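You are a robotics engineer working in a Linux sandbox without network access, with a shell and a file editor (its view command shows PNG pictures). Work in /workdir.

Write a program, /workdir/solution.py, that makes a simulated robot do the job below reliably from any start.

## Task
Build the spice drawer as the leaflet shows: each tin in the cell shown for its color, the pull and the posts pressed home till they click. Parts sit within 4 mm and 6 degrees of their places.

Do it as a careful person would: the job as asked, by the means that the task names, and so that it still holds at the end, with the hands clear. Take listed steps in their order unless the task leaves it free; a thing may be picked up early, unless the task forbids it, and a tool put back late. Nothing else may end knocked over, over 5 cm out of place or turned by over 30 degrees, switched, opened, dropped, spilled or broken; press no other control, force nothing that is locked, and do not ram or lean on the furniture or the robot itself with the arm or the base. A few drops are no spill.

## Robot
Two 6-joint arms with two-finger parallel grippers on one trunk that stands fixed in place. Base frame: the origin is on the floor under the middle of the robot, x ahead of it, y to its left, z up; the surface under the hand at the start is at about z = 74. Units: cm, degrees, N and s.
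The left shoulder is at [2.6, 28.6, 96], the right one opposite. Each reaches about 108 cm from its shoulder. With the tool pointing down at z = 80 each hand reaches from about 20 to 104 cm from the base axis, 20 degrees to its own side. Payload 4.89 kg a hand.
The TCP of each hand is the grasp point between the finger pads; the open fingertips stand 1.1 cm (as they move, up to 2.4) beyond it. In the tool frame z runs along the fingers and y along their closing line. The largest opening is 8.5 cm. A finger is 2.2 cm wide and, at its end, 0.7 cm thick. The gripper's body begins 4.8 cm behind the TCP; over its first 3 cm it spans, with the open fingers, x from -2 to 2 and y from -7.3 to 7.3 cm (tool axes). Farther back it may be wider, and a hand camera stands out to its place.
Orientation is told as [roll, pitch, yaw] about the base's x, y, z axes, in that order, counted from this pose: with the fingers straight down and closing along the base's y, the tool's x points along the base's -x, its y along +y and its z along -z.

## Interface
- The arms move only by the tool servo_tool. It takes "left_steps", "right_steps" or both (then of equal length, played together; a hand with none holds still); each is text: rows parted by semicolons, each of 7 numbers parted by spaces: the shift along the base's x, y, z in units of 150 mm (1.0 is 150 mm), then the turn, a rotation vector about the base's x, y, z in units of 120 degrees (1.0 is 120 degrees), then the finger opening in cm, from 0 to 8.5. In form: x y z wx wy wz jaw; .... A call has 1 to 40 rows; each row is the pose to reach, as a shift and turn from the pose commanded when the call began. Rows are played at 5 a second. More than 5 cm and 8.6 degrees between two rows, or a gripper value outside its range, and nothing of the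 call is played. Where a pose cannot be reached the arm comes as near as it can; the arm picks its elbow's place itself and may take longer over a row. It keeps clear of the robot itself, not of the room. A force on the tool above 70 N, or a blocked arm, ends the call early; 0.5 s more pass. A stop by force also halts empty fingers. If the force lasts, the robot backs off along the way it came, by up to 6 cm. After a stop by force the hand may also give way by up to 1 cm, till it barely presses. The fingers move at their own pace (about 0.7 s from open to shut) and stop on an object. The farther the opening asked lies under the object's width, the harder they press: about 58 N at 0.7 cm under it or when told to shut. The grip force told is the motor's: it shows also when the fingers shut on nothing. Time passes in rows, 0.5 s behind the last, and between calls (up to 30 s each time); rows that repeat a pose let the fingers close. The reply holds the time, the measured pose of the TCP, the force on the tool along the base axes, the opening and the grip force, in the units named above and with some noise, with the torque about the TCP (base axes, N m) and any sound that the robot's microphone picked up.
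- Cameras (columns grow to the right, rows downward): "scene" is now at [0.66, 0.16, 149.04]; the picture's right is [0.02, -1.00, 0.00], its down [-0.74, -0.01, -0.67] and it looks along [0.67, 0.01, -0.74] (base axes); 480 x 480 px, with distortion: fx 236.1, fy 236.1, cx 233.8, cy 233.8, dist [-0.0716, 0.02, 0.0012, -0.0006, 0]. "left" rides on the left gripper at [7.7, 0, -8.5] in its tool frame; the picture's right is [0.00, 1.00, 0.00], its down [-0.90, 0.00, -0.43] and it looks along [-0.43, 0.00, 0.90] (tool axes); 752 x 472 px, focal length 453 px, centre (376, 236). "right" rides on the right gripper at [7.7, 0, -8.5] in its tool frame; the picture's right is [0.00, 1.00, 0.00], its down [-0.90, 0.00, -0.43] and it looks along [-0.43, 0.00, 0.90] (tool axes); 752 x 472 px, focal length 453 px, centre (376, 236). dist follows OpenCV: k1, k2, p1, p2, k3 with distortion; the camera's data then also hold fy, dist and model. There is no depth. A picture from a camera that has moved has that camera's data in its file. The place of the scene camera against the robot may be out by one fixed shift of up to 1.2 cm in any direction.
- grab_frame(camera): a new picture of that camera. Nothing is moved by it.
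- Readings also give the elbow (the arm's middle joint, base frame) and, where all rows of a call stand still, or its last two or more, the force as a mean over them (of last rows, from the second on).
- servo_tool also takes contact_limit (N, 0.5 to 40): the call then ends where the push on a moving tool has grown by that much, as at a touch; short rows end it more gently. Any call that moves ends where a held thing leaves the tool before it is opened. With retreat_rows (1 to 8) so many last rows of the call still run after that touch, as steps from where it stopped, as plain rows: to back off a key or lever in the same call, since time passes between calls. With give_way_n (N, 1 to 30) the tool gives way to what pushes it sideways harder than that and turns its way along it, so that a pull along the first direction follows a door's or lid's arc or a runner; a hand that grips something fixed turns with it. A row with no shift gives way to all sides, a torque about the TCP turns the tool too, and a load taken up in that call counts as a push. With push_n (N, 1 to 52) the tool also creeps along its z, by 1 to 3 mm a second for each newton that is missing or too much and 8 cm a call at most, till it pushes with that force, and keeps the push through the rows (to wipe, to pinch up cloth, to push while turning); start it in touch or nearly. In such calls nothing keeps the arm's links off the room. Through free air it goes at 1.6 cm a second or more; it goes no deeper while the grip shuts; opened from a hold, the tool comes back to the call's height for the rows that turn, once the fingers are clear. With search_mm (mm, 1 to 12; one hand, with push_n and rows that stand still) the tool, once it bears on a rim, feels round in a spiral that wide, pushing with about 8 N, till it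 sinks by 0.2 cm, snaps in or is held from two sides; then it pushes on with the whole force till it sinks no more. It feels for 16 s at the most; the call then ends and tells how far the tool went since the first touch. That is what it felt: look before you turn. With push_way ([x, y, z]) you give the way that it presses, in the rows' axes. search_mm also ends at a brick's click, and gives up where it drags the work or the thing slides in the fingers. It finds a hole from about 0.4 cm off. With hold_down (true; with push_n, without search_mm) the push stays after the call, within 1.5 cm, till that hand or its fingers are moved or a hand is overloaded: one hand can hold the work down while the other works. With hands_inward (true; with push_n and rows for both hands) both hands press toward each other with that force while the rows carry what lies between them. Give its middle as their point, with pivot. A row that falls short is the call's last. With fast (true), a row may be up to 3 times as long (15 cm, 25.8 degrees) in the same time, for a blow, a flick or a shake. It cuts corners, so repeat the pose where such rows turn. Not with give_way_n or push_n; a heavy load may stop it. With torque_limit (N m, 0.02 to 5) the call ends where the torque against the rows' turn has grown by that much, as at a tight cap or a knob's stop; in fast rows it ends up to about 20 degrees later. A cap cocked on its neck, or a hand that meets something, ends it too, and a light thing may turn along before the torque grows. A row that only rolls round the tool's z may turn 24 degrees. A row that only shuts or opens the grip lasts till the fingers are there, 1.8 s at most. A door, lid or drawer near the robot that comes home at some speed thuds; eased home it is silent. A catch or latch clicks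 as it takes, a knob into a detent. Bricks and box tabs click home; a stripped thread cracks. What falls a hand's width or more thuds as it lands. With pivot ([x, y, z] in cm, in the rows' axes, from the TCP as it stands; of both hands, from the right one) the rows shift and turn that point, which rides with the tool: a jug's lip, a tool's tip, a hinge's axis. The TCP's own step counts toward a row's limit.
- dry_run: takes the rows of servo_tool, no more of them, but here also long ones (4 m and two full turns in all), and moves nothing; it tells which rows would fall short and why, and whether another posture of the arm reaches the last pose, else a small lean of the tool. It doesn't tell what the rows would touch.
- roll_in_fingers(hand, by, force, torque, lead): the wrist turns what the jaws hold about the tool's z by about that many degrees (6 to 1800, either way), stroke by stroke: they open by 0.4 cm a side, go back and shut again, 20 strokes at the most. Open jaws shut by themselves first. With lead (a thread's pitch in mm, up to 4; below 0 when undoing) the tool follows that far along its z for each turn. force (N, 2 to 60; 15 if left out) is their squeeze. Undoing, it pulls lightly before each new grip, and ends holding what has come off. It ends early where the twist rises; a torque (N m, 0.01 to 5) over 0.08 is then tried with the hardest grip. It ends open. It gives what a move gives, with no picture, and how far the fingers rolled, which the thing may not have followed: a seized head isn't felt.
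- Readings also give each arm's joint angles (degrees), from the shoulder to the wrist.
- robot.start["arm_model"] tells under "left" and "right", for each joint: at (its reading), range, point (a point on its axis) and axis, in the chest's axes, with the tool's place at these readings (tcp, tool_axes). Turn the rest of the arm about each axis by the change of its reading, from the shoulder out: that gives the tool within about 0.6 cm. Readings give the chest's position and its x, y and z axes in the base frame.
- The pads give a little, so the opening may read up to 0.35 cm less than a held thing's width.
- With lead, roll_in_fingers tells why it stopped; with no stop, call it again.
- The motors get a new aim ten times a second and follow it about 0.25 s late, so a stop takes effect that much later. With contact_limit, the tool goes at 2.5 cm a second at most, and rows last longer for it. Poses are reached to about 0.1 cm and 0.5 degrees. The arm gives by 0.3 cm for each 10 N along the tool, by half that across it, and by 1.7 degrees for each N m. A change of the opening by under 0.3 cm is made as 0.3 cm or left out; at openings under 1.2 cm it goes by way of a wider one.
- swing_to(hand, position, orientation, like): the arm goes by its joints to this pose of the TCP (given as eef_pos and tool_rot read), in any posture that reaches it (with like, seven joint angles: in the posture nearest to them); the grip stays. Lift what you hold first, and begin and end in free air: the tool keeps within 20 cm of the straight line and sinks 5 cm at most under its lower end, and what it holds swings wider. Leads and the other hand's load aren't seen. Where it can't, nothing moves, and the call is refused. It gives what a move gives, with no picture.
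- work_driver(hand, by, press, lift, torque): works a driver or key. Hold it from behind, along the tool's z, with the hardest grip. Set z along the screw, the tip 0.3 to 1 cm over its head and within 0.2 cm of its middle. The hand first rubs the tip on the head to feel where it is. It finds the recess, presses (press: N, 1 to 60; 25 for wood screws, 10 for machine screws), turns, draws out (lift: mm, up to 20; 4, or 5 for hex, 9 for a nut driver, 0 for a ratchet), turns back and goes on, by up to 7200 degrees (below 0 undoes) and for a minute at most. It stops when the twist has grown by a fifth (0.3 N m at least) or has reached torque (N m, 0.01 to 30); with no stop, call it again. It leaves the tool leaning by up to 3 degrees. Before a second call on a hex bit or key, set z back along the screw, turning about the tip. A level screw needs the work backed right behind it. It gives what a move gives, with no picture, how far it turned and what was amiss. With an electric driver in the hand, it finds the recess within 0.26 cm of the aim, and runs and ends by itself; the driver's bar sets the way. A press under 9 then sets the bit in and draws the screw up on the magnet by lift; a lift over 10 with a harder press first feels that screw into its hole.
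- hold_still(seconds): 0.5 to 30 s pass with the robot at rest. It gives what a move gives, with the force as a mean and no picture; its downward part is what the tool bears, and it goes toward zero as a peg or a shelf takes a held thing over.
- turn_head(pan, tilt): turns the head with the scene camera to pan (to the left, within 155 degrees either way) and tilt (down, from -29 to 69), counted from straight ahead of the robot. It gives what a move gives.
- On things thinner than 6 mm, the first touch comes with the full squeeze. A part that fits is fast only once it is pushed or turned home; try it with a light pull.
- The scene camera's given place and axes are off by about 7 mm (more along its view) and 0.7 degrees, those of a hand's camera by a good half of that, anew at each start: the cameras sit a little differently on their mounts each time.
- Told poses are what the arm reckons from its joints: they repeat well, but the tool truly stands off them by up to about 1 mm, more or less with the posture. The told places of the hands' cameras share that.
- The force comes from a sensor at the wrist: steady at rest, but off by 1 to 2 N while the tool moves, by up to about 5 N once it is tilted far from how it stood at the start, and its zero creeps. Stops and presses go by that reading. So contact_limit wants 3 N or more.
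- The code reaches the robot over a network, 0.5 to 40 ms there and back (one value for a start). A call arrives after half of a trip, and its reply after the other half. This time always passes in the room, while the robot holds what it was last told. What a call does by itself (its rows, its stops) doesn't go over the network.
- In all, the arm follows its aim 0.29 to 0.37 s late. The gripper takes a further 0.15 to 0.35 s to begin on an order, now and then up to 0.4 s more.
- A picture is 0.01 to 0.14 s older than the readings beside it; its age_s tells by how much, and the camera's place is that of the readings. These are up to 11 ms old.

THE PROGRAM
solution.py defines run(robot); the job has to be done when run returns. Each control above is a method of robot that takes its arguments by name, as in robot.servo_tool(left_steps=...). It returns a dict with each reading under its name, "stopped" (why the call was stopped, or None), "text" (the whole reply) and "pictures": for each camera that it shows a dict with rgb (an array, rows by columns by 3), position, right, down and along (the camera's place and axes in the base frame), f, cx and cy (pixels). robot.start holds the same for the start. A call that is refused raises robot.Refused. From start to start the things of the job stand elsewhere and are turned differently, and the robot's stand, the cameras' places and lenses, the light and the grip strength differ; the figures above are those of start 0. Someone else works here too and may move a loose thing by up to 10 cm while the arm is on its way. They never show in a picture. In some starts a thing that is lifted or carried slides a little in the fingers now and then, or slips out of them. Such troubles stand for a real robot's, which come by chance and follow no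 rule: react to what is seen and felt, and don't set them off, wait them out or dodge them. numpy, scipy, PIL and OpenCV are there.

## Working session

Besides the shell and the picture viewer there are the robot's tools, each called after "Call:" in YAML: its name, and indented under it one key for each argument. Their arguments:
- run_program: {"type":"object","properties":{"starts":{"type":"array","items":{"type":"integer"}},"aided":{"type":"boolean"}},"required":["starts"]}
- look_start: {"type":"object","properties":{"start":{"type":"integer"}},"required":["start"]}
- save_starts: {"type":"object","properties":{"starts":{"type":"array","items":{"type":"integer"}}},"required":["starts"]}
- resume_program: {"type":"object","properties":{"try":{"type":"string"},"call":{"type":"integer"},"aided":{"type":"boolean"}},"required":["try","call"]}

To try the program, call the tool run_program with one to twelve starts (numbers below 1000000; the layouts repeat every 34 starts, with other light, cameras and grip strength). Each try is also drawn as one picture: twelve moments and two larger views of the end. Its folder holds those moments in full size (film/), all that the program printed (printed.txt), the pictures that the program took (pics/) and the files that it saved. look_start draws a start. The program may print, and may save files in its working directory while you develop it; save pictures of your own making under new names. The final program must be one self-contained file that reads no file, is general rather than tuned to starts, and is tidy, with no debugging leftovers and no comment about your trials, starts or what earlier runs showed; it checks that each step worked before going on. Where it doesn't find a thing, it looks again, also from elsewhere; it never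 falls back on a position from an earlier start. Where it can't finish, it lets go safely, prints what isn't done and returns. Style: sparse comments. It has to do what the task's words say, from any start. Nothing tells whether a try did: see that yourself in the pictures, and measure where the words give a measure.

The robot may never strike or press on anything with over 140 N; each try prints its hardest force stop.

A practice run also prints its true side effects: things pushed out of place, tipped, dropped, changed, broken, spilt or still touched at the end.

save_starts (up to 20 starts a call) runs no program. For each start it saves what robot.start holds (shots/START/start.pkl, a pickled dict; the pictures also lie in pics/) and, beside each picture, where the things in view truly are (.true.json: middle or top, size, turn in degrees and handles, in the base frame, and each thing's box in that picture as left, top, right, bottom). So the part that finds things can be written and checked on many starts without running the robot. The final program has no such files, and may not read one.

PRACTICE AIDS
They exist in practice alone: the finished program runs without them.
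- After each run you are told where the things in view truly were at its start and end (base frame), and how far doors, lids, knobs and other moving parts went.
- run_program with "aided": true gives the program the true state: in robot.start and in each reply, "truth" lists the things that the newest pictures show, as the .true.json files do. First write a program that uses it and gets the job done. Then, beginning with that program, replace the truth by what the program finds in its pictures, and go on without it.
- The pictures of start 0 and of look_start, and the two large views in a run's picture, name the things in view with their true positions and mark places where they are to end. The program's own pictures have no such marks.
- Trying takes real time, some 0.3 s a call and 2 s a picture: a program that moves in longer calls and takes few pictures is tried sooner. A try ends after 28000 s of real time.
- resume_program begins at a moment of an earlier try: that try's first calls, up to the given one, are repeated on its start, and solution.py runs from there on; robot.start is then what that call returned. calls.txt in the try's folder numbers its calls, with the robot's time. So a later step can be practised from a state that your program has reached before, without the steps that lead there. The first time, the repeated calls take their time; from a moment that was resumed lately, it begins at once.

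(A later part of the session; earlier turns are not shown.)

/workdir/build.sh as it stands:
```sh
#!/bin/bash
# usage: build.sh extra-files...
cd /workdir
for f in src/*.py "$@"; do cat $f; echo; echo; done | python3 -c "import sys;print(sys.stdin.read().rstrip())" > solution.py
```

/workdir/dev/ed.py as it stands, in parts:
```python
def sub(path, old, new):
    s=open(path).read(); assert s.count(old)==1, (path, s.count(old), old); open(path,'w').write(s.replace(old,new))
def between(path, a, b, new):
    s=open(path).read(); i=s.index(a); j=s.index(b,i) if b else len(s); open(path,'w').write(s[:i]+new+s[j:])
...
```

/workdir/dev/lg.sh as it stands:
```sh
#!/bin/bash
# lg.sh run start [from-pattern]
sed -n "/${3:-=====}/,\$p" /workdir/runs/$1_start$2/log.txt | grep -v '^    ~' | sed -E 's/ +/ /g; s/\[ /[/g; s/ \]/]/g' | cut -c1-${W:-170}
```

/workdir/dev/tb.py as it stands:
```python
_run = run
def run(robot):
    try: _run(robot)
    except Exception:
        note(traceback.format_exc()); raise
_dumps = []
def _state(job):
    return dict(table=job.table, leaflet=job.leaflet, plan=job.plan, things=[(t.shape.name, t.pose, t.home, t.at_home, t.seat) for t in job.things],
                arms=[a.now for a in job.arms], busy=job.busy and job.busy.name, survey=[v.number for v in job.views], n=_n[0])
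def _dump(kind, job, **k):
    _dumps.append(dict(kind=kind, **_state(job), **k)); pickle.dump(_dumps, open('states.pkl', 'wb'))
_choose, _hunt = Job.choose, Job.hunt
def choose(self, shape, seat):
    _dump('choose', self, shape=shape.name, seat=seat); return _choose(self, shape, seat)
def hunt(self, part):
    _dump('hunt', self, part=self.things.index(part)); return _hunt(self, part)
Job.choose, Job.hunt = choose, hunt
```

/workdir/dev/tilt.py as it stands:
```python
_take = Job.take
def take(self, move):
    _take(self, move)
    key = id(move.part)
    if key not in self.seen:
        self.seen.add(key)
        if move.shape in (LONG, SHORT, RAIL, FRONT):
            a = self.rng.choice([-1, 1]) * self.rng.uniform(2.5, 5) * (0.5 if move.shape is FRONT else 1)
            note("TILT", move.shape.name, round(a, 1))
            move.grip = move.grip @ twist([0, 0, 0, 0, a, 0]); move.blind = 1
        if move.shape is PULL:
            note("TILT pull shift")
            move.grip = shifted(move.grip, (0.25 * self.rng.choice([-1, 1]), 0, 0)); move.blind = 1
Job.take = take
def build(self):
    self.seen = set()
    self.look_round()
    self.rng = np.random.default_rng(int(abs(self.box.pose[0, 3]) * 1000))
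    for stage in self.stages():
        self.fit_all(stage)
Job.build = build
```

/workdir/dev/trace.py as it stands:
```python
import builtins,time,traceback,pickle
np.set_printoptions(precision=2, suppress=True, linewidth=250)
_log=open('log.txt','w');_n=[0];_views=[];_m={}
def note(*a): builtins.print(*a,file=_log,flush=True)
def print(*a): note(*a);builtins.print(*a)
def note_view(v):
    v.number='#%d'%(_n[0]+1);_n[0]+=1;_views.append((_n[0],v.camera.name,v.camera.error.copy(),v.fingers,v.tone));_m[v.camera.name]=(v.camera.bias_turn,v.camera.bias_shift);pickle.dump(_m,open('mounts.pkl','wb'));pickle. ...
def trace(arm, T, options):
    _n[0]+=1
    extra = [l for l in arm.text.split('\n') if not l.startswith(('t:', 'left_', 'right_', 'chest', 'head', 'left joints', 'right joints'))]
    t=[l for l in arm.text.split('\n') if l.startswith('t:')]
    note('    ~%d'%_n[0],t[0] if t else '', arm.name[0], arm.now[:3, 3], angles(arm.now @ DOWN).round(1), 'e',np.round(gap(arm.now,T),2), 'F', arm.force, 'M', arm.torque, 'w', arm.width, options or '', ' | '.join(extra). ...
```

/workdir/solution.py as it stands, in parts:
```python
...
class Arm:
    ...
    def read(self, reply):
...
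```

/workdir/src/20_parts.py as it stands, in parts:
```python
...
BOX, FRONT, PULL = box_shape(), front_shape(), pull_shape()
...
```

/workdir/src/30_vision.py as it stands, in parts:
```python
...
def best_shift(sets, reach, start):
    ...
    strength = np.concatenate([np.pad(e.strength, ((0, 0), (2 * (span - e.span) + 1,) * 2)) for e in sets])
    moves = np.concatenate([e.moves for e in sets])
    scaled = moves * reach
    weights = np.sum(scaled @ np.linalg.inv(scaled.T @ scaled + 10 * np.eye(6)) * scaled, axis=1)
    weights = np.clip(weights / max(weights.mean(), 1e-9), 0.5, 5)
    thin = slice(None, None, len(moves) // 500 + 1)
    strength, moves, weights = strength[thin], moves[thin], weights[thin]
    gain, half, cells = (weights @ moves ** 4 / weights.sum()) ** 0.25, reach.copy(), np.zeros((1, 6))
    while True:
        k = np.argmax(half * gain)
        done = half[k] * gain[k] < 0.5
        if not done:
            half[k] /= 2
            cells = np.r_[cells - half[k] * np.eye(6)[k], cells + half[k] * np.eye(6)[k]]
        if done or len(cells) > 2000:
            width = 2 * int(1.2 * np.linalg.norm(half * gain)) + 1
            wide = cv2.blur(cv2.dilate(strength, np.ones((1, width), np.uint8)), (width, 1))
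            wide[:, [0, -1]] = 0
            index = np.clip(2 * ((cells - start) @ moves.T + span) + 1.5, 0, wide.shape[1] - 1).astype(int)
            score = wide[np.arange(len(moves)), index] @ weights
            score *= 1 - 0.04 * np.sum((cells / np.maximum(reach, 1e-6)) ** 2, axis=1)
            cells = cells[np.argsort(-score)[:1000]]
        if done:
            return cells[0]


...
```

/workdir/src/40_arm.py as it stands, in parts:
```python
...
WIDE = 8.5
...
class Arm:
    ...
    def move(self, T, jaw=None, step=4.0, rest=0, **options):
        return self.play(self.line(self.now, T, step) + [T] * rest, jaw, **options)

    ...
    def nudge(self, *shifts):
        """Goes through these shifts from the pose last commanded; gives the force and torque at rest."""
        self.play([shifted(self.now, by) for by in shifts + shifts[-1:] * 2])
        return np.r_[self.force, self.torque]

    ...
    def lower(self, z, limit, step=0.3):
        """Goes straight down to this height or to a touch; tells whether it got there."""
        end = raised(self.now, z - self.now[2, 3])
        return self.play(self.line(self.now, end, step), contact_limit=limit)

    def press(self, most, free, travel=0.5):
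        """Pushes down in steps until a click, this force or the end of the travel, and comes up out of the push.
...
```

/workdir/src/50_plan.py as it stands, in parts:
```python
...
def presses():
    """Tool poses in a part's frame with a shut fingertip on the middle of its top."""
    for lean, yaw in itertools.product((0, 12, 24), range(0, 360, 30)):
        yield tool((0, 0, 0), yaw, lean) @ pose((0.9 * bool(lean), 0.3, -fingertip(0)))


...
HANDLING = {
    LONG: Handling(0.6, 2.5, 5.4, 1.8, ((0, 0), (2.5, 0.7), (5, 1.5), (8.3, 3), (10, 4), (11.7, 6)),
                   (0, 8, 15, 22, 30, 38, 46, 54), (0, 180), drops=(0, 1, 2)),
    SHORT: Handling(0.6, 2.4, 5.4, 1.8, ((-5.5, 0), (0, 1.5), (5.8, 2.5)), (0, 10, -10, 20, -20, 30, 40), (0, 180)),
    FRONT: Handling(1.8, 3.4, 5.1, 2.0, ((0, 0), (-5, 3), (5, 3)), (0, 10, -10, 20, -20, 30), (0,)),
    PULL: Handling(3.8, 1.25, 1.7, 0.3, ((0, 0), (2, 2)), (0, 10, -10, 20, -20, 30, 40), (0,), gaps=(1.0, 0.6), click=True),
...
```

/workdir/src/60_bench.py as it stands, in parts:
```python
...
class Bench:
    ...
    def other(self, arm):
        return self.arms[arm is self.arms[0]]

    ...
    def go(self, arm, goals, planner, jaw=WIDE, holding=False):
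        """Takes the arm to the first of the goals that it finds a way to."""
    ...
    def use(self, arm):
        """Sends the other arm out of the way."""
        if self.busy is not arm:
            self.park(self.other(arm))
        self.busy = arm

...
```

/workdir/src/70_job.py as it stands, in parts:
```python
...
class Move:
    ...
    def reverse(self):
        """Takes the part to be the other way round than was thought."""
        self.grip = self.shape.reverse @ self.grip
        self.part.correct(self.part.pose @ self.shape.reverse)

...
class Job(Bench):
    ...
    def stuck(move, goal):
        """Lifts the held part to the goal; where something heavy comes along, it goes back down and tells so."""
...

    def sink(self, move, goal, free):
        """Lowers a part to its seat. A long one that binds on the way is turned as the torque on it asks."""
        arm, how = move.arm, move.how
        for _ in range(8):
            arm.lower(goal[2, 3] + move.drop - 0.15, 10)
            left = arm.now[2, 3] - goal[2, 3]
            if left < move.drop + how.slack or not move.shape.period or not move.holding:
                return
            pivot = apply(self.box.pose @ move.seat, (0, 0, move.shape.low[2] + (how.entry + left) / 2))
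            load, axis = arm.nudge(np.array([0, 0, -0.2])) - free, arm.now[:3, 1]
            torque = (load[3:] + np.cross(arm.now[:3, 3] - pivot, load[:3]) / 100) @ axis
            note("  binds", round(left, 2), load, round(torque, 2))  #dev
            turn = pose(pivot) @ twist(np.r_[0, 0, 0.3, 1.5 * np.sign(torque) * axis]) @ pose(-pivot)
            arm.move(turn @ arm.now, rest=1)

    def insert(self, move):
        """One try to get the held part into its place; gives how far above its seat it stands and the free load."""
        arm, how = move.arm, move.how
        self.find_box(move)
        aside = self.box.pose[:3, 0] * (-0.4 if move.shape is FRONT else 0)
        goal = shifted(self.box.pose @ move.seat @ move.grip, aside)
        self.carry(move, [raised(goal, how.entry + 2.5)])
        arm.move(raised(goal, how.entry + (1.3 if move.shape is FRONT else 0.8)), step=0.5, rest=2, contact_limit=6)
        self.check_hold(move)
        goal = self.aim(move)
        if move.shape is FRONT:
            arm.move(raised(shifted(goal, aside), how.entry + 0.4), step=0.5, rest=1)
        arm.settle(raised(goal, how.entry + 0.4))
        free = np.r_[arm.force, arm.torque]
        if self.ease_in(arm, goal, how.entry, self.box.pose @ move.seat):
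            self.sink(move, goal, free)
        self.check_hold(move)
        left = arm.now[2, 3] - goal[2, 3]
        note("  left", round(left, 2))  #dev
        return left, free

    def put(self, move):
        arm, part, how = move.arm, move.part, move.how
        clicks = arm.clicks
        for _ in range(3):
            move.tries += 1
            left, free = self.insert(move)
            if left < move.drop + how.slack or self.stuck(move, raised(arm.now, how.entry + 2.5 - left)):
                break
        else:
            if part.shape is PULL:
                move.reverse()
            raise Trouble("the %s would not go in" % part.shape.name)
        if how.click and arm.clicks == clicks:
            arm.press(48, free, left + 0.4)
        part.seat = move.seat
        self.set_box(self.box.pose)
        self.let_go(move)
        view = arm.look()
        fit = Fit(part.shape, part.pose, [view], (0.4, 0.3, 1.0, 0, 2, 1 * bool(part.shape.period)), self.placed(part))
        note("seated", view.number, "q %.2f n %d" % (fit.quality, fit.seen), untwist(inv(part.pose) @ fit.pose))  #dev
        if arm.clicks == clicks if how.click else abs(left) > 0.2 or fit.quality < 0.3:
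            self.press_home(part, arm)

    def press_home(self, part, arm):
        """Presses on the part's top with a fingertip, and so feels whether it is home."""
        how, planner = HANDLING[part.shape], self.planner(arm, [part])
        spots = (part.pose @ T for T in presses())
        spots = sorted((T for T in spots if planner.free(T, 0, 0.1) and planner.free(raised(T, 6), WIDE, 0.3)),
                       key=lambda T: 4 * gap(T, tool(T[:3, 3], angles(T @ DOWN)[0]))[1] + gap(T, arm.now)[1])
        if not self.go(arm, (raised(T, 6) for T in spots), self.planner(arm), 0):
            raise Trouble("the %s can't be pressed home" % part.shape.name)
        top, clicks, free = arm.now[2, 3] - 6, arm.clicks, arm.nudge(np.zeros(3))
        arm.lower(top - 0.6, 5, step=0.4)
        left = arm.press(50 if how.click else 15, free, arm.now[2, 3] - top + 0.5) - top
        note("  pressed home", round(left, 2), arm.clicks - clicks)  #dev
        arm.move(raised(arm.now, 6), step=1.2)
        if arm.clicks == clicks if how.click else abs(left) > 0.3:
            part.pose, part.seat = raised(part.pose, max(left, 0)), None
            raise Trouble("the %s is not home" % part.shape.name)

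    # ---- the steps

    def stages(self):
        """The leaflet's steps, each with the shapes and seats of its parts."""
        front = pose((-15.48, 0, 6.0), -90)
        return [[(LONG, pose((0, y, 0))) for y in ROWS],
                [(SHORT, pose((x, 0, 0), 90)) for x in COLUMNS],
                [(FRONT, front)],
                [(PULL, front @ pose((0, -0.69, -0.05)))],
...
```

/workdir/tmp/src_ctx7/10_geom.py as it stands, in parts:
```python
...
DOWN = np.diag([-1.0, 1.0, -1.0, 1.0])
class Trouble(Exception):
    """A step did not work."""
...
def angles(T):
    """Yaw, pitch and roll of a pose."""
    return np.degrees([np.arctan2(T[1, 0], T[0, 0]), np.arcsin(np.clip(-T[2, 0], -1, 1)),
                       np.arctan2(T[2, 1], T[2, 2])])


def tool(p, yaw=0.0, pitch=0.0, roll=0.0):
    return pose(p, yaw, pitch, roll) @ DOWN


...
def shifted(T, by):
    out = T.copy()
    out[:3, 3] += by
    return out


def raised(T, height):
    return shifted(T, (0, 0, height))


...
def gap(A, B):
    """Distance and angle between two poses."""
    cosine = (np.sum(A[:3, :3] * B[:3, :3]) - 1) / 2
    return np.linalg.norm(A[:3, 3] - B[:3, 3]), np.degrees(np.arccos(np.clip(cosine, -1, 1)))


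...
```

```bash
cd /workdir && cat src/50_plan.py src/60_bench.py
```

```text
# ---------------------------------------------------------------- planning

CARRY_Z = 88.0
LOOK_TILTS = [(pitch, roll) for pitch in (20, 10, 0, -12, -25, -40) for roll in (0, -12, 12, -25, 25, -38, 38)]


class Planner:
    """Judges poses of one arm, with the points of what it holds (tool frame), and finds ways between them."""

    def __init__(self, arm, other, walls, things, load=np.zeros((0, 3))):
        self.arm, self.walls, self.things = arm, Solids(walls), Solids(things)
        self.load = np.c_[load, np.zeros(len(load))]
        self.other = np.zeros((0, 4)) if other is None else other.spheres(other.now, round(max(other.width, 0), 1))

    def room(self, T, jaw):
        """The room left to walls and the other arm, and that to loose things."""
        posture = self.arm.posture(T)
        if posture is None:
            return -np.inf, -np.inf
        spare, _, links = posture
        hand = np.r_[hand_spheres(jaw), self.load]
        body = np.r_[np.c_[apply(T, hand[:, :3]), hand[:, 3]], links]
        points, radii = body[:, :3], body[:, 3]
        fixed = min(spare - 1.0, (self.walls.distance(points) - radii).min(), apart(body, self.other) - 4)
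        slack = np.where(radii > 1.5, 0.6, 0)
        return fixed, (self.things.distance(points) - radii - slack).min()

    def free(self, T, jaw, margin=0.0):
        fixed, loose = self.room(T, jaw)
        return fixed >= 0 and loose >= margin

    def through(self, start, stops, jaw, least):
        path, at = [], start
        for stop in stops:
            if max(gap(at, stop)) > 0.05:
                path += self.arm.line(at, stop, 4.6, 8.0)
            at = stop
        for before, T in zip([start] + path, path):
            for k in (0.5, 1):
                if np.any(np.less(self.room(blend(before, T, k), jaw), least)):
                    return None
        return path or [at]

    def lowest(self, T, jaw):
        hand = np.r_[hand_spheres(jaw), self.load]
        return np.min(apply(T, hand[:, :3])[:, 2] - hand[:, 3])

    def route(self, start, goal, jaw, tries=200):
        """Poses from the start to the goal, over the top of all loose things where the arm reaches, or None."""
        ends = np.array([self.room(start, jaw), self.room(goal, jaw)])
        if ends[1, 0] < -0.3:
            return None
        if not np.isfinite(ends[0, 0]):
            return self.arm.line(start, goal)
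        least = np.minimum(ends.min(0) - 0.15, (0, 2))
        lifts = [max(0, CARRY_Z - self.lowest(T, jaw)) for T in (start, goal)]
        near = gap(start, goal)[0] < 8 and gap(start, goal)[1] < 25
        plans = [[]] * int(near) + [[raised(start, lifts[0] * k + more), raised(goal, lifts[1] * k + more)]
                               for k, more in ((1, 0), (1, 4), (0.5, 0), (1, 9))]
        random = np.random.default_rng(0)
        yaws = sorted(self.arm.posture(T)[1] for T in (start, goal))
        for k in range(tries):
            heading, reach = np.radians(random.uniform(-15, 70)) * -self.arm.side, random.uniform(45, 78)
            place = self.arm.base + reach * np.array([np.cos(heading), np.sin(heading), 0])
            if k % 3 < 2:
                place = (place + start[:3, 3] + goal[:3, 3]) / 3
            middle = tool((*place[:2], 90), random.uniform(yaws[0] - 15, yaws[1] + 15))
            middle = raised(middle, CARRY_Z - self.lowest(middle, jaw) + random.uniform(0, 3 + k / 15))
            up, down = (raised(T, lift * random.uniform(0, 1) ** 0.5) for T, lift in zip((start, goal), lifts))
            plans.append([up, middle, down])
        for stops in plans:
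            path = all(self.arm.posture(T) for T in stops) and self.through(start, stops + [goal], jaw, least)
            if path:
                return path
        return None

    def viewpoints(self, target, distance, yaw, sight=None, spread=(0, -25, 25, -55, 55, -90, 90, -130, 130)):
        """Free tool poses that aim the camera at the target, the best first; sight is the way to look along."""
        sight = (0, 0, -1) if sight is None else sight
        choices = []
        for turn, (pitch, roll) in itertools.product(spread, LOOK_TILTS):
            T = tool((0, 0, 0), yaw + turn, pitch, roll)
            eye = T @ MOUNT
            off = np.degrees(np.arccos(np.clip(eye[:3, 2] @ sight, -1, 1)))
            cost = off + 0.3 * abs(turn) + 0.5 * abs(pitch) + 0.3 * abs(roll)
            choices.append((cost, shifted(T, target - distance * eye[:3, 2] - eye[:3, 3])))
        return (T for _, T in sorted(choices, key=lambda c: c[0]) if self.free(T, WIDE, 2.5))


class Handling:
    """How a kind of part is taken and put in.

    width: between the pads. depth: of the fingertips under its top. entry: how far above its seat it first meets
    the drawer. lift: how deep it stands in its rest. offsets: of the grip along it, with their costs.
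    gaps: beside each finger. drops: how far above its seat it may be let go. slack: how far above that it may
    stop and yet count as in.
    """

    def __init__(self, width, depth, entry, lift, offsets, leans, turns, gaps=(0.8, 0.5), drops=(0,), click=False):
        self.width, self.depth, self.entry, self.lift, self.offsets = width, depth, entry, lift, offsets
        self.leans, self.turns, self.gaps, self.drops, self.click = leans, turns, gaps, drops, click
        self.slack = entry / 2 if click else max(0.4, entry / 4)


@lru_cache(maxsize=None)
def top_grips(shape):
    """Tool poses in an upright part's frame with their costs and the width between the pads, the cheapest first."""
    how = HANDLING[shape]
    grips = [(cost + abs(lean) * (0.12 if lean > 0 else 0.16),
              pose(yaw=yaw) @ tool((offset, 0, 1.0 - how.depth), 0, lean) @ pose((0, 0, 1.0 - fingertip(how.width))), how.width)
             for offset, cost in how.offsets for lean in how.leans for yaw in range(0, 360, shape.period and 180 or 15)]
    return sorted(grips, key=lambda g: g[0])


@lru_cache(maxsize=None)
def any_grips(shape):
    """The like for a part that may lie any way up."""
    size, grips = shape.high - shape.low, []
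    if shape.period:
        pinches = [(pose(shape.middle), *size), (pose(shape.middle, roll=90), *size[[0, 2, 1]])]
    else:
        pinches = [(pose(shape.middle, pitch=90), 3.6 if shape is POST else size[2], *size[:2]),
                   (pose(shape.middle, pitch=90) @ pose(yaw=90), 1.4, size[2], size[0])]
    if shape is PULL:
        pinches.append((pose(shape.middle, roll=-26), size[0], np.hypot(*size[1:]), 1.6))
    for (frame, length, width, height), lean in itertools.product(pinches, range(-45, 46, 15)):
        half, end = height / 2, length / 2 - (0.6 if lean else 0.1) - length / 20 * bool(shape.period)
        depths = (half + 0.5, half - 0.08, half - 0.25) if half < 2 else (2.5 - half if shape.period else 1.4,)
        for offset, side, yaw, (k, depth) in itertools.product(np.linspace(-end, end, 9), (0, 180), (0, 180), enumerate(depths)):
            tips = frame @ pose(roll=side) @ tool((offset, 0, -depth), yaw, lean)
            grips.append((3 + 0.2 * abs(offset) + 0.04 * abs(lean) + 0.5 * k, tips @ pose((1.1 * np.sign(lean), 0, -fingertip(width))), width))
    return sorted((g for g in grips if g[2] < 8), key=lambda g: g[0])


def hooks(jaw):
    """Tool poses with the sides of the fingers against an edge along x, to draw it towards -y."""
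    for lean in (30, 20, 40, 48, 55, -20, -30):
        way = np.sign(lean)
        yield tool((0, 0, 0), -90 * way, lean) @ pose((1.1 * way, 0, 0.9 - fingertip(jaw)))


def presses():
    """Tool poses in a part's frame with a shut fingertip on the middle of its top."""
    for lean, yaw in itertools.product((0, 12, 24), range(0, 360, 30)):
        yield tool((0, 0, 0), yaw, lean) @ pose((0.9 * bool(lean), 0.3, -fingertip(0)))


ANY_TURN = tuple(range(0, 360, 15))
HANDLING = {
    LONG: Handling(0.6, 2.5, 5.4, 1.8, ((0, 0), (2.5, 0.7), (5, 1.5), (8.3, 3), (10, 4), (11.7, 6)),
                   (0, 8, 15, 22, 30, 38, 46, 54), (0, 180), drops=(0, 1, 2)),
    SHORT: Handling(0.6, 2.4, 5.4, 1.8, ((-5.5, 0), (0, 1.5), (5.8, 2.5)), (0, 10, -10, 20, -20, 30, 40), (0, 180)),
    FRONT: Handling(1.8, 3.4, 5.1, 2.0, ((0, 0), (-5, 3), (5, 3)), (0, 10, -10, 20, -20, 30), (0,)),
    PULL: Handling(3.8, 1.25, 1.7, 0.3, ((0, 0), (2, 2)), (0, 10, -10, 20, -20, 30, 40), (0,), gaps=(1.0, 0.6), click=True),
    POST: Handling(1.4, 3.3, 1.4, 1.2, ((0, 0),), (0, 8, -8, 16, -16, 24, -24, 32, -32), ANY_TURN, gaps=(0.7, 0.45), click=True),
    RAIL: Handling(1.4, 1.3, 1.2, 0.4, ((-4.4, 0), (0, 2), (4.4, 4)), (0, 10, -10, 20, -20, 30), (0, 180), gaps=(0.6, 0.4)),
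    **{tin: Handling(5.6, 1.9, 5.4, 0.3, ((0, 0),), (0, 10, -10, 20, -20, 30, -30, 40), ANY_TURN, gaps=(1.1, 0.6), drops=(0, 0.6))
       for tin in TINS.values()}}
# ---------------------------------------------------------------- what stands where

STOCK = {FRONT: 1, **{tin: 1 for tin in TINS.values()}, SHORT: 3, LONG: 2, POST: 4, RAIL: 2, PULL: 1}
NO_LOAD = np.zeros((0, 3))
WHOLE_TABLE = (38, 62)


class Thing:
    """home is its place in its rest or on the table, seat its pose in the box's frame once it is fitted.

    misses counts how often it was not found where it was thought to be.
    """

    def __init__(self, shape, T):
        self.shape, self.pose, self.home, self.seat, self.misses = shape, T, T, None, 0

    @property
    def at_home(self):
        return self.pose is self.home

    @property
    def upright(self):
        return self.pose[2, 2] > 0.9999

    def correct(self, T):
        self.home, self.pose = T if self.at_home else self.home, T

    @property
    def rest(self):
        return self.home, RESTS.get(self.shape, [])


def turned_like(T, old):
    """Of a pose and its half turn, the one nearer to an earlier pose."""
    return T if T[:3, 0] @ old[:3, 0] > 0 else T @ pose(yaw=180)


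class Bench:
    """Knows the table and the things on it, and gets the arms about."""

    def __init__(self, robot):
        self.arms = [Arm(robot, "right"), Arm(robot, "left")]
        self.table = find_table(robot.start["pictures"]["scene"])
        self.things, self.views, self.table_doubt = [], [], 4.0
        self.box = self.leaflet = self.plan = self.busy = None

    def other(self, arm):
        return self.arms[arm is self.arms[0]]

    def stock(self, shape):
        return [t for t in self.things if t.shape is shape and t.seat is None]

    def seated(self, shape):
        return [t for t in self.things if t.shape is shape and t.seat is not None]

    def placed(self, *skip):
        return [(t.pose, t.shape.solids) for t in self.things if t not in skip]

    def around(self, *skip):
        return self.placed(*skip) + [t.rest for t in self.things]

    def stand(self):
        """The leaflet with its stand, or the whole strip that it may be in."""
        leaflet, half = (self.table @ pose((6, 0, 0)), 40) if self.leaflet is None else (self.leaflet, 22)
        return leaflet @ pose(pitch=30), [block((-0.7, 5), (-half, half), (0, 30.5))]

    def planner(self, arm, skip=(), load=NO_LOAD, alone=False):
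        room = TABLE.solids + [block((-150, 60), (self.table_doubt - 61.9, -90), (-74, 150)), block((36, 70), (-90, 150), (-74, 150))]
        walls = [(self.table, room), self.stand(), (np.eye(4), [block((-10, 21), (-57, 57), (0, 81))])]
        things = self.placed(*skip) + [t.rest for t in self.things if not (t in skip and t.at_home and len(load))]
        if self.plan is None:
            things.append((self.table, [block((-35, 35), (-60, 60), (0, 13))]))
        return Planner(arm, None if alone else self.other(arm), walls, things, load)

    def set_box(self, T):
        self.box.pose = BOX.standing(T)
        for thing in self.things:
            if thing.seat is not None:
                thing.pose = self.box.pose @ thing.seat

    # ---- getting about

    def go(self, arm, goals, planner, jaw=WIDE, holding=False):
        """Takes the arm to the first of the goals that it finds a way to."""
        for goal in itertools.islice(goals, 4):
            path = planner.route(arm.now, goal, jaw if holding else max(jaw, arm.width))
            if path:
                if arm.play(path + [goal], None if holding else jaw):
                    return True
                if arm.stopped and not holding:
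                    self.table_doubt += 1.0
                    raise Trouble("the %s arm met something" % arm.name)
                return False
        return False

    def park(self, arm):
        planner = self.planner(arm)
        goals = (tool((x, arm.side * y, 106), arm.side * yaw)
                 for x, y in ((40, 42), (44, 34), (44, 24)) for yaw in (0, -30, 30, -60, 60))
        return self.go(arm, (T for T in goals if planner.free(T, WIDE, 2)), planner)

    def use(self, arm):
        """Sends the other arm out of the way."""
        if self.busy is not arm:
            self.park(self.other(arm))
        self.busy = arm

    def nearest_arms(self, point):
        return sorted(self.arms, key=lambda a: np.linalg.norm(point[:2] - a.base[:2]) - 8 * (a is self.busy))

    def view_of(self, arm, target, distance, yaw=None, **options):
        self.use(arm)
        planner = self.planner(arm)
        yaw = angles(self.table)[0] if yaw is None else yaw
        return arm.look() if self.go(arm, planner.viewpoints(target, distance, yaw, **options), planner) else None

    # ---- looking

    def survey(self, shift=0.0):
        spots = [apply(self.table, (x + shift / 2, y + shift, 2)) for x, y in
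                 ((-14, -42), (10, -42), (10, -14), (-14, -14), (-14, 14), (10, 14), (10, 42), (-14, 42))]
        for spot in spots:
            for arm in self.arms if spot[1] < 0 else self.arms[::-1]:
                view = self.view_of(arm, spot, 42)
                if view:
                    view.tone = table_tone(view, self.table)
                    self.views.append(view)
                    break
        for arm in self.arms:
            arm.camera.tone = np.median([v.tone for v in self.views if v.camera is arm.camera] or [v.tone for v in self.views], axis=0)

    def find_all(self, shape, count, others):
        for enough, shift in ((0.7, 7), (0.6, -7), (0.45, None)):
            poses = find(shape, count, self.views, self.table, WHOLE_TABLE, others, enough)
            if len(poses) == count:
                return poses
            if shift:
                self.survey(shift)
        raise Trouble("the %s was not found" % shape.name)

    def calibrate(self, arm, around):
        """Corrects the arm's camera on the box; gives the close views."""
        centre, close = self.box.pose[:3, 3], []
        heading = np.degrees(np.arctan2(*(centre - arm.base)[1::-1]))
        for turn, distance in ((110, 30), (40, 26), (-40, 34), (-110, 30))[::arm.side]:
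            close.append(self.view_of(arm, centre, distance, heading + turn, spread=(0, -15, 15, -30, 30, -50, 50)))
        close = [v for v in close if v]
        for views in (close + [v for v in self.views if v.camera is arm.camera], close):
            box, used = calibrate(arm.camera, self.box.pose, views, around)
            if len([v for v in close if v in used]) >= min(3, max(len(close), 1)):
                self.box.pose = box
                note("calibrated", arm.name, arm.camera.error, len(used), box[:3, 3], angles(box))  #dev
                return close
            arm.camera.error = np.zeros(7)
            found = find(BOX, 1, close[-2:], self.box.pose, (14, 14), [])
            self.box.pose = found[0] if found else self.box.pose
        return []

    def turn_right_way(self, thing, views):
        """Settles which way round a part stands, with more looks from its sides where that isn't plain."""
        for side in (30, 210, 120, 300, 70, 250, None):
            around = self.around(thing)
            T, margin = which_way(thing.shape, thing.pose, views, around)
            thing.correct(T)
            note("which way", thing.shape.name, angles(thing.pose)[0], margin)  #dev
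            if margin > 9 or side is None:
                return
            arm, yaw = self.nearest_arms(thing.pose[:3, 3])[0], np.degrees(np.arctan2(thing.pose[1, 3], thing.pose[0, 3])) + side - 60
            view = self.view_of(arm, thing.pose[:3, 3] - (0, 0, 2), 27, yaw, sight=apply(pose(yaw=yaw), (0.64, 0, -0.77)))
            if view:
                views = views + [view]
                thing.correct(Fit(thing.shape, thing.pose, [view], (0.7, 0.7, 0, 0, 0, 2), around).pose)

    def read_leaflet(self):
        ahead = self.table[:3, :3] @ (0.82, 0, -0.57)
        views = [v for v in self.views if abs(apply(inv(self.table), v.hand[:3, 3])[1]) < 25]
        for y, distance in ((-4, 36), (-12, 32), (4, 32), (-18, 38), (12, 38)):
            target = apply(self.table, (16, y, 7)) if self.leaflet is None else apply(self.leaflet, on_sheet(10.5 + y / 4, 6))
            view = self.view_of(self.nearest_arms(target)[0], target, distance, sight=ahead)
            if view:
                views.append(view)
                self.leaflet = find_leaflet(views, self.table, self.placed())
                plan = self.leaflet is not None and read_plan(view, self.leaflet)
                if plan:
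                    return plan
        raise Trouble("the leaflet could not be read")

    def look_round(self):
        self.survey()
        self.box = Thing(BOX, self.find_all(BOX, 1, [])[0])
        front = find(FRONT, 1, self.views, self.table, WHOLE_TABLE, [])
        close = []
        for arm in sorted(self.arms, key=lambda a: a is not self.busy):
            around = [(T, FRONT.solids) for T in front]
            close += self.calibrate(arm, around) or self.calibrate(arm, around)
        self.things = [self.box]
        for shape, count in STOCK.items():
            if shape is POST:
                rack = Thing(POST_RACK, self.find_all(POST_RACK, 1, self.things)[0])
                self.things += [rack] + [Thing(POST, rack.pose @ pose((x, 0, 4.8))) for x in (-6.3, -2.1, 2.1, 6.3)]
            else:
                self.things += [Thing(shape, T) for T in self.find_all(shape, count, self.things)]
        fit = Fit(TABLE, self.table, self.views, (4.5, 4.5, 0, 0, 0, 2.5), self.placed())
        note("table q %.2f n %d" % (fit.quality, fit.seen), fit.pose[:2, 3], angles(fit.pose)[0].round(1), untwist(inv(self.table) @ fit.pose), fit.doubt)  #dev
        if fit.quality > 0.3:
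            self.table, self.table_doubt = fit.pose, self.table_doubt - 4
        for t in self.things: note(t.shape.name, t.pose[:3, 3], angles(t.pose)[0].round(1))  #dev
        self.plan = self.read_leaflet()
        note(self.plan, "leaflet", untwist(inv(self.table) @ self.leaflet))  #dev
        self.turn_right_way(self.box, close)
        for shape in (FRONT, PULL):
            self.turn_right_way(self.stock(shape)[0], self.views + close)
        pickle.dump((self.table, self.leaflet, [(t.shape.name, t.pose) for t in self.things]), open("bench.pkl", "wb"))  #dev

    def look_again(self, shape):
        """Finds the box and the loose parts of this shape anew."""
        self.views = []
        self.survey()
        inside = [t for t in self.things if t.seat is not None]
        fit = Fit(BOX, self.box.pose, self.views, (0.5, 0.5, 0, 0, 0, 1), self.placed(self.box))
        note("box again q %.2f" % fit.quality, untwist(inv(self.box.pose) @ fit.pose))  #dev
        if fit.quality < 0.4:
            others = [t for t in self.things if t not in inside + [self.box]]
            self.set_box(turned_like(self.find_all(BOX, 1, others)[0], self.box.pose))
        standing = [t for t in self.stock(shape) if t.at_home and t.misses < 2]
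        others = [t for t in self.things if t.shape is not shape or t in inside]
        if shape is POST:
            rack = self.stock(POST_RACK)[0]
            others.remove(rack)
            T = turned_like(self.find_all(POST_RACK, 1, others)[0], rack.pose)
            self.move_stock(POST, T @ inv(rack.pose))
            rack.correct(T)
        elif standing:
            poses = find(shape, len(self.stock(shape)), self.views, self.table, WHOLE_TABLE, others)
            costs = [[gap(part.pose, T)[0] for T in poses] for part in standing]
            pairs = [(standing[i], poses[j]) for i, j in zip(*linear_sum_assignment(costs))]
            standing = [part for part, _ in pairs]
            for part, T in pairs:
                note("again", shape.name, untwist(inv(part.pose) @ turned_like(T, part.pose)))  #dev
                part.correct(turned_like(T, part.pose))
        for part in self.stock(shape):
            if part not in standing:
                self.hunt(part)

    def views_round(self, point, heading):
        """Close views of a point from three sides."""
        views = []
        for yaw in np.degrees(np.arctan2(point[1], point[0])) + heading + np.array([0, 120, 240]):
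            sight = apply(pose(yaw=yaw), (0.5, 0, -0.87))
            for arm in self.nearest_arms(point):
                view = self.view_of(arm, point, 33, sight=sight)
                if view:
                    views.append(view)
                    break
        return views

    def hunt(self, part):
        """Finds a part that may lie anywhere in any attitude, beginning where it was last known."""
        shape, around = part.shape, self.around(part) + [self.stand()]
        table = raised(self.table, TABLE_Z - self.table[2, 3])
        likely, views, best = [part.pose, part.home], [], (0, None)
        for attempt in range(5):
            place = np.r_[apply(likely[0], shape.middle)[:2], TABLE_Z]
            views = self.views_round(place + (0, 0, 2), 40 * attempt) + views[:3]
            area = shifted(table, place - table[:3, 3])
            quality, T = find_fallen(shape, views + self.views, area, [20 + shape.high[0] / 2] * 2, around, likely)
            off = np.linalg.norm(apply(T, shape.middle)[:2] - place[:2])
            note("hunt", shape.name, [v.number for v in views[:3]], "q %.2f off %.1f" % (quality, off), apply(T, shape.middle), T[2, :3])  #dev
            best = max(best, (quality * (off < 12), T), key=lambda found: found[0])
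            if best[0] > 0.52 - 0.05 * attempt:
                return self.set_found(part, best[1], views)
            if quality < 0.4 and attempt % 2:
                self.survey(7 * (attempt - 2))
                T = find_fallen(shape, self.views, table, WHOLE_TABLE, around)[1]
            likely = [T] + likely
        raise Trouble("the %s was not found" % shape.name)

    def set_found(self, part, T, views):
        shape = part.shape
        if shape in (LONG, SHORT):
            T, margin = which_way(shape, T, views, self.around(part))
            note("which way up", round(margin, 1))  #dev
        part.pose = T = squared(shape, T)
        note("found", shape.name, apply(T, shape.middle), angles(T))  #dev
        if part.upright and abs(T[2, 3] - TABLE_Z - shape.top) < 0.01 and (shape not in RESTS or gap(T, part.home)[0] < 6):
            part.home = T
        if part.upright and shape.period == 360:
            self.turn_right_way(part, views)

    def move_stock(self, shape, change):
        for thing in self.things:
            if thing.shape is shape:
                at_home, thing.home = thing.at_home, change @ thing.home
                thing.pose = thing.home if at_home else thing.pose

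    def sight(self, part, view):
        """Corrects an upright part's pose by a close view, or tells that it isn't there."""
        fit = Fit(part.shape, part.pose, [view], (0.45, 0.45, 0, 0, 0, 1.5 * bool(part.shape.period)), self.around(part))
        note("sight", part.shape.name, view.number, "q %.2f n %d" % (fit.quality, fit.seen), untwist(inv(part.pose) @ fit.pose)[[0, 1, 5]])  #dev
        if fit.seen >= 15:
            if fit.quality < 0.27:
                part.misses += 1
                raise Trouble("the %s is not where it was" % part.shape.name)
            part.correct(fit.pose)
```

```bash
cd /workdir && cat src/20_parts.py | sed -n 1,149p; dev/lg.sh 024 125 | grep -v binds | head -40
```

```text
# ---------------------------------------------------------------- shapes of the parts

def loop(points):
    return list(zip(points, points[1:] + points[:1]))


def rectangle(x, y, z=0.0):
    return loop([(x[0], y[0], z), (x[1], y[0], z), (x[1], y[1], z), (x[0], y[1], z)])


def ring(radius, z=0.0, at=(0, 0)):
    n = int(8 + 6 * radius)
    turns, radius = np.arange(n) * 2 * np.pi / n, radius / np.cos(np.pi / n) ** 0.75
    return loop([(at[0] + radius * np.cos(a), at[1] + radius * np.sin(a), z) for a in turns])


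def plate(outline, half, swap=False):
    """The edges of an outline (x, z) drawn out along y, or along x with swap."""
    faces = [[(s * half, u, z) if swap else (u, s * half, z) for u, z in outline] for s in (1, -1)]
    return loop(faces[0]) + loop(faces[1]) + list(zip(*faces))


def notches(places, z, depth):
    way = np.sign(depth)
    cut = [(0.55, 0), (0.35, 0.4 * way), (0.35, depth)]
    return [(x + s * u, z + v) for x in places for s in (-1, 1) for u, v in cut[::-s]]


class Shape:
    """Solids to keep clear of and edges to look for; top is the top's height over the table at the start."""

    def __init__(self, name, top, solids, edges, colour, period=180):
        self.name, self.top, self.solids, self.colour, self.period = name, top, solids, colour, period
        pieces = []
        for a, b in np.array(edges, float):
            steps = np.linspace(a, b, int(np.linalg.norm(b - a) / 0.9) + 2)
            pieces += zip(steps, steps[1:])
        self.edges = np.array(pieces)
        rows = np.array(solids)
        self.low, self.high = (rows[:, :3] - rows[:, 3:6]).min(0), (rows[:, :3] + rows[:, 3:6]).max(0)
        self.bounds = block(*zip(self.low, self.high)) if period else rod(self.high[0], (self.low[2], 0))
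        self.middle, size = (self.low + self.high) / 2, self.high - self.low
        self.reverse = pose(yaw=180) if period == 360 else pose((0, 0, self.low[2]), roll=180)
        self.lever = np.hypot(np.roll(size, 1), np.roll(size, 2)) / 2

    def standing(self, T):
        return pose((*T[:2, 3], TABLE_Z + self.top), angles(T)[0])

    def outline(self, eye):
        """The edges with the sides of the rods, as seen from a point in the part's frame."""
        out = [self.edges]
        for x, y, z, radius, _, half, is_rod in self.solids:
            away = np.hypot(eye[0] - x, eye[1] - y)
            if is_rod and away > 1.2 * radius:
                for a in np.arctan2(eye[1] - y, eye[0] - x) + np.array([1, -1]) * np.arccos(radius / away):
                    steps = np.linspace((0, 0, -half), (0, 0, half), int(2 * half / 0.6) + 2)
                    steps += (x + radius * np.cos(a), y + radius * np.sin(a), z)
                    out.append(np.stack([steps[:-1], steps[1:]], 1))
        return np.concatenate(out)


COLUMNS, ROWS = (-6.6, 0.0, 6.6), (-3.3, 3.3)
HOLES = [(x, y) for y in (-10.4, 10.4) for x in (-11.0, 11.0)]


def box_shape():
    def wall(half, across, places):
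        slots = [(p + s * 0.34, across + d) for p in places for s, d in ((-1, 0), (-1, 0.5), (1, 0.5), (1, 0))]
        return [(-half, across)] + slots

    side, end = wall(12.9, 9.6, COLUMNS), wall(9.6, 12.9, ROWS)
    inner = side + [(v, -u) for u, v in end]
    inner += [(-x, -y) for x, y in inner]
    edges = rectangle((-14.5, 14.5), (-11.2, 11.2)) + loop([(x, y, 0) for x, y in inner])
    edges += [((x, y, 0), (x, y, -3.5)) for x, y in inner if (abs(x) == 12.9) != (abs(y) == 9.6)]
    solids = [block((-14.5, 14.5), (-11.5, 11.5), (-6.2, -5.4))]
    for s in (1, -1):
        solids += [block((-14.5, 14.5), (9.6 * s, 11.2 * s), (-6.2, 0)), block((12.9 * s, 14.5 * s), (-11.2, 11.2), (-6.2, 0)),
                   block((-15.5, -15.0), (6.2 * s, 7.8 * s), (-4.9, -0.9))]
        edges += rectangle((-15.5, -15.0), (6.2 * s, 7.8 * s), -0.9)
    for hole in HOLES:
        edges += ring(0.43, 0, hole)
    return Shape("box", 6.2, solids, edges, "wood", 360)


def divider_shape(name, half, colour, above=(), below=()):
    outline = ([(-half, -5.0), (-half, 0)] + notches(above, 0, -2.7) + [(half, 0), (half, -5.0), (half - 0.2, -5.4)]
               + notches(below, -5.4, 2.7)[::-1] + [(0.2 - half, -5.4)])
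    solids = []
    for places, z in ((above, (-2.7, 0)), (below, (-5.4, -2.7))):
        ends = [-half] + [x + s * 0.45 for x in places for s in (-1, 1)] + [half]
        solids += [block(ends[k:k + 2], (-0.3, 0.3), z) for k in range(0, len(ends), 2)]
    return Shape(name, 6.0, solids + [block((-half, half), (-0.3, 0.3), (-2.8, -2.6))], plate(outline, 0.3), colour)


def front_shape():
    outline = [(-12.5, -12), (-12.5, 0), (-4.6, 0), (-4.6, -0.3), (4.6, -0.3), (4.6, 0), (12.5, 0), (12.5, -12)]
    slots = [((x + u, 0.9, -11.5), (x + u, 0.9, -6.6)) for x in (-7, 7) for u in (-0.375, 0.375)]
    solids = [block((-12.5, 12.5), (-0.9, 0.9), (-12, -0.3))]
    solids += [block((4.6 * s, 12.5 * s), (-0.9, 0.9), (-0.5, 0)) for s in (1, -1)]
    return Shape("front", 12.6, solids, plate(outline, 0.9) + slots, "white", 360)


def pull_shape():
    legs = [(-1.9, -1.65, -1.0), (-0.51, -0.26, -1.85), (1.65, 1.9, -1.85)]
    outline = [p for a, b, z in legs for p in ((a, -0.25), (a, z), (b, z), (b, -0.25))][1:-1] + [(1.9, 0), (-1.9, 0)]
    solids = [block((-4.5, 4.5), (-1.9, 1.9), (-0.25, 0))] + [block((-4.5, 4.5), (a, b), (z, 0)) for a, b, z in legs]
    return Shape("pull", 1.85, solids, plate(outline, 4.5, swap=True), "gold", 360)


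TABLE = Shape("table", 0, [block((-35, 35), (-60, 60), (-4, 0))], rectangle((-35, 35), (-60, 60)), None)
BOX, FRONT, PULL = box_shape(), front_shape(), pull_shape()
LONG = divider_shape("long divider", 13.35, "walnut", above=COLUMNS)
SHORT = divider_shape("short divider", 10.05, "cherry", below=ROWS)
TINS = {colour: Shape(colour + " tin", 7.8, [rod(2.8, (-7.8, 0))], ring(2.8) + ring(2.8, -1.2) + ring(2.55, -7.8), colour, 0)
        for colour in ("blue", "yellow", "green", "red")}
POST = Shape("post", 7.2, [rod(0.3, (-1.2, 0)), rod(0.7, (-4.8, -1.2)), rod(0.39, (-6.0, -4.8))],
             ring(0.18) + ring(0.7, -1.2) + ring(0.7, -4.8), "black", 0)
POST_RACK = Shape("post rack", 2.4, [block((-8, 8), (-2.4, 2.4), (-2.4, 0))], rectangle((-8, 8), (-2.4, 2.4)), "wood")
RAIL = Shape("rail", 2.6, [block((-12.5, 12.5), (-0.7, 0.7), (-1, 0))],
             plate([(-12.5, -1), (-12.5, 0), (12.5, 0), (12.5, -1)], 0.7) + ring(0.35, 0, (11, 0)) + ring(0.35, 0, (-11, 0)),
             "metal")


def rest_shape(shape, x, y, height):
    """The rest that a part stands in, in the part's frame: a thin base with a comb across each end."""
    floor = -shape.top
    return [block((-x, x), (-y, y), (floor, floor + 0.6))] + [block((s * (x - 1.9), s * x), (-y, y), (floor, floor + height))
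                                                              for s in (1, -1)]


RESTS = {LONG: rest_shape(LONG, 9.7, 2.2, 2.4), SHORT: rest_shape(SHORT, 7.5, 2.2, 2.4),
         FRONT: rest_shape(FRONT, 10, 2.9, 2.6), RAIL: rest_shape(RAIL, 7.7, 2.0, 2.0)}


def on_sheet(u, v):
    """A point of the leaflet, which leans back by 30 degrees, from the middle of its lower edge."""
    return v * 0.5, -u, v * 0.866


def sheet_shape(*outlines):
    edges = [edge for points in outlines for edge in loop([on_sheet(*p) for p in points])]
    return Shape("leaflet", 0.5, [block((5, 6), (0, 1), (0, 1))], edges, "white")


PLAN_OUTLINE = [(14.5, 1.45), (14.5, 7.7), (6.5, 7.7), (6.5, 8.0), (6.05, 8.0), (6.05, 5.8), (5.6, 5.8), (5.6, 3.35),
                (6.05, 3.35), (6.05, 1.15), (6.5, 1.15), (6.5, 1.45)]
PLAN, LEAFLET = sheet_shape(PLAN_OUTLINE), sheet_shape(PLAN_OUTLINE, [(-21.07, 0), (21.07, 0), (21.07, 29.7), (-21.07, 29.7)])
CELLS = [(x, y) for x in (-9.9, -3.3, 3.3, 9.9) for y in (-6.6, 0.0, 6.6)]
===== long divider
draw long divider left 2.9999999999999996 9.5 5.4 [-171.56 30. -0.] 15
sight long divider #42 q 0.46 n 109 [-0.02 0.04 0.08]
box again q 0.77 [0.02 0.01 0. 0. -0. -0.03]
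again long divider [0.32 0.78 -0. 0. 0. -18.27]
again long divider [-0.83 0.32 0. 0. 0. -18.03]
chose long divider right 6.4 w 0.6 grip [-5.36 0. -0.16] [180. 15. 0.] at [-99.75 15. -0.] 2.2 0
sight long divider #68 q 0.73 n 96 [0.03 0.07 0.1]
TILT long divider 2.7
in hand #74 q 0.55 n 34 [0. 0.02 -0.25] loose 0.57 [0.25 -0.16 5.09]
box q 0.86 n 128 [0. -0.02 -0.04 -0.03] [0.01 0. 0.01 0.03]
in hand #77 q 0.52 n 44 [-0. 0.01 -0.15] loose 0.53 [0.24 0.14 2.06]
base q 0.84 n 88 [-0.03 -0.02 -0.03 -0.] [0.01 0. 0.01 0.03]
 depth -0.35 at [-0.02 -0.02] F [0. 0. 0.] M [0. 0. 0.]
 depth -0.10 at [-0.03 -0.] F [-0.5 -0.12 0.1] M [-0.01 -0.05 0.]
 depth 0.14 at [-0.02 -0.03] F [-0.39 -0.31 0.] M [0.03 -0.05 0.01]
 depth 0.35 at [-0.02 -0.01] F [-0.09 -0.2 0.] M [0.02 -0.01 0.01]
 depth 0.58 at [-0.03 -0.02] F [-0.49 -0.22 0.1] M [0.01 -0.04 0.]
 depth 0.68 at [-0.01 -0.03] F [-0.5 -0.02 0.2] M [-0.01 -0.05 0.01]
 left 1.79
in hand #111 q 0.37 n 44 [-0. 0.01 -0.1] loose 0.48 [-0.29 0.42 -0.61]
box q 0.85 n 132 [0.08 0. -0.02 0.09] [0.01 0. 0.01 0.03]
in hand #114 q 0.45 n 44 [-0. 0.01 -0.12] loose 0.44 [-0.63 0.05 -7.67]
base q 0.84 n 88 [0.02 -0. -0.05 -0.07] [0.01 0. 0.01 0.03]
 depth -0.41 at [-0.01 0.03] F [0. 0. 0.] M [0. 0. 0.]
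 depth -0.06 at [-0.03 0.02] F [-0.28 -0.51 -0.1] M [0.06 -0.04 0.02]
 depth 0.05 at [-0.01 0.04] F [-0.39 -0.21 0.] M [0.01 -0.02 0.]
 depth 0.27 at [-0.02 0.03] F [-0.2 -0.11 0.2] M [0.02 0.01 -0.01]
 depth 0.50 at [-0. 0.03] F [-0.31 0.29 -0.3] M [-0.02 -0.04 -0.01]
 depth 0.73 at [-0.02 0.02] F [-0.39 -0.21 -0.1] M [0.03 -0.06 0.]
 left 1.44
in hand #148 q 0.38 n 44 [0. 0.01 -0.09] loose 0.45 [-0.65 0.42 -4.03]
box q 0.84 n 132 [0.18 -0. -0.02 0.16] [0.01 0. 0.01 0.03]
in hand #151 q 0.43 n 44 [-0. 0.01 -0.13] loose 0.44 [-0.6 -0.01 3.61]
base q 0.85 n 91 [-0.03 -0.01 -0.05 -0.06] [0.01 0. 0.01 0.03]
 depth -0.36 at [-0. 0.01] F [0. 0. 0.] M [0. 0. 0.]
 depth -0.11 at [-0. 0.] F [-0.19 -0.21 0.1] M [0.01 -0.03 0.02]
 depth 0.13 at [-0.01 -0.02] F [0.11 -0.5 0.] M [0.05 0. 0.04]
 depth 0.33 at [-0.02 0.01] F [-0.08 -0.6 -0.2] M [0.06 -0.03 0.04]
 depth 0.57 at [-0.01 -0.01] F [-0.4 -0.11 0.1] M [0.01 -0.05 0.01]
```

```bash
cd /workdir && cat dev/ed.py && cat > tmp/e1.py <<'EOF'
import sys; sys.path.insert(0,'dev')
from ed import *
between(J, "    def sink(self, move, goal, free):", "    def insert(self, move):", "")
sub(J, """            self.sink(move, goal, free)
""", """            arm.lower(goal[2, 3] + move.drop - 0.15, 8)
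""")
sub(J, """        for _ in range(3):
            move.tries += 1
            left, free = self.insert(move)
            if left < move.drop + how.slack or self.stuck(move, raised(arm.now, how.entry + 2.5 - left)):
                break
        else:
            if part.shape is PULL:
                move.reverse()
            raise Trouble("the %s would not go in" % part.shape.name)
""", """        while True:
            move.tries += 1
            left, free = self.insert(move)
            if left < move.drop + how.slack or self.stuck(move, raised(arm.now, how.entry + 2.5 - left)):
                break
            if move.tries == 3 or left < how.entry - 1.2:
                if part.shape is PULL:
                    move.reverse()
                raise Trouble("the %s would not go in" % part.shape.name)
""")
between(J, "    def press_home(self, part, arm):", "    # ---- the steps", '''    def press_on(self, part, offset, force):
        """Sets a fingertip on the part's top and presses; gives how far above its seat the part stands there."""
        for arm in self.busy, self.other(self.busy):
            planner = self.planner(arm, [part], alone=True)
            spots = (part.pose @ shifted(T, (offset, 0, 0)) for T in presses())
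            spots = sorted((T for T in spots if planner.free(T, 0, 0.1) and planner.free(raised(T, 6), WIDE, 0.3)),
                           key=lambda T: 4 * gap(T, tool(T[:3, 3], angles(T @ DOWN)[0]))[1] + gap(T, arm.now)[1])
            if spots:
                self.use(arm)
                break
        if not self.go(arm, (raised(T, 6) for T in spots), self.planner(arm), 0):
            raise Trouble("the %s can't be pressed home" % part.shape.name)
        top, free = arm.now[2, 3] - 6, arm.nudge(np.zeros(3))
        arm.lower(top - 0.6, 4, step=0.2)
        left = arm.press(force, free, arm.now[2, 3] - top + 0.5) - top
        note("  pressed on", offset, force, round(left, 2))  #dev
        arm.move(raised(arm.now, top + 6 - arm.now[2, 3]), step=1.2)
        return left

    def press_home(self, part):
        """Presses a part down until it clicks, or at its higher end until it is felt to be home at both."""
        clicks, reach = sum(arm.clicks for arm in self.arms), part.shape.high[0] - 3.5
        ends = (-reach, reach) if reach > 2 else (0,)
        if HANDLING[part.shape].click:
            lefts = [self.press_on(part, 0, 50)]
            home = sum(arm.clicks for arm in self.arms) > clicks
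        else:
            lefts = [self.press_on(part, end, 0) for end in ends]
            for force in (20, 25, 30):
                if max(lefts) > 0.3:
                    self.press_on(part, ends[np.argmax(lefts)], force)
                    lefts = [self.press_on(part, end, 0) for end in ends]
            home = np.abs(lefts).max() <= 0.3
        if not home:
            part.pose, part.seat = raised(part.pose, max(np.mean(lefts), 0)), None
            raise Trouble("the %s is not home" % part.shape.name)

''')
sub(J, "self.press_home(part, arm)", "self.press_home(part)")
EOF
python3 tmp/e1.py && grep -n "press_home\|def insert" src/70_job.py
```

```text
def sub(path, old, new):
    s=open(path).read(); assert s.count(old)==1, (path, s.count(old), old); open(path,'w').write(s.replace(old,new))
def between(path, a, b, new):
    s=open(path).read(); i=s.index(a); j=s.index(b,i) if b else len(s); open(path,'w').write(s[:i]+new+s[j:])
G,P,V,H,A,L,B,J=['/workdir/src/%s.py'%n for n in ('10_geom','20_parts','30_vision','35_hunt','40_arm','50_plan','60_bench','70_job')]
424:    def insert(self, move):
466:            self.press_home(part)
487:    def press_home(self, part):
```

```bash
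cd /workdir && ./build.sh dev/trace.py dev/tb.py dev/tilt.py && python3 -m pyflakes solution.py 2>/dev/null | head; python3 -c "import ast;ast.parse(open('/workdir/solution.py').read())"
```

```text
(no output)
```

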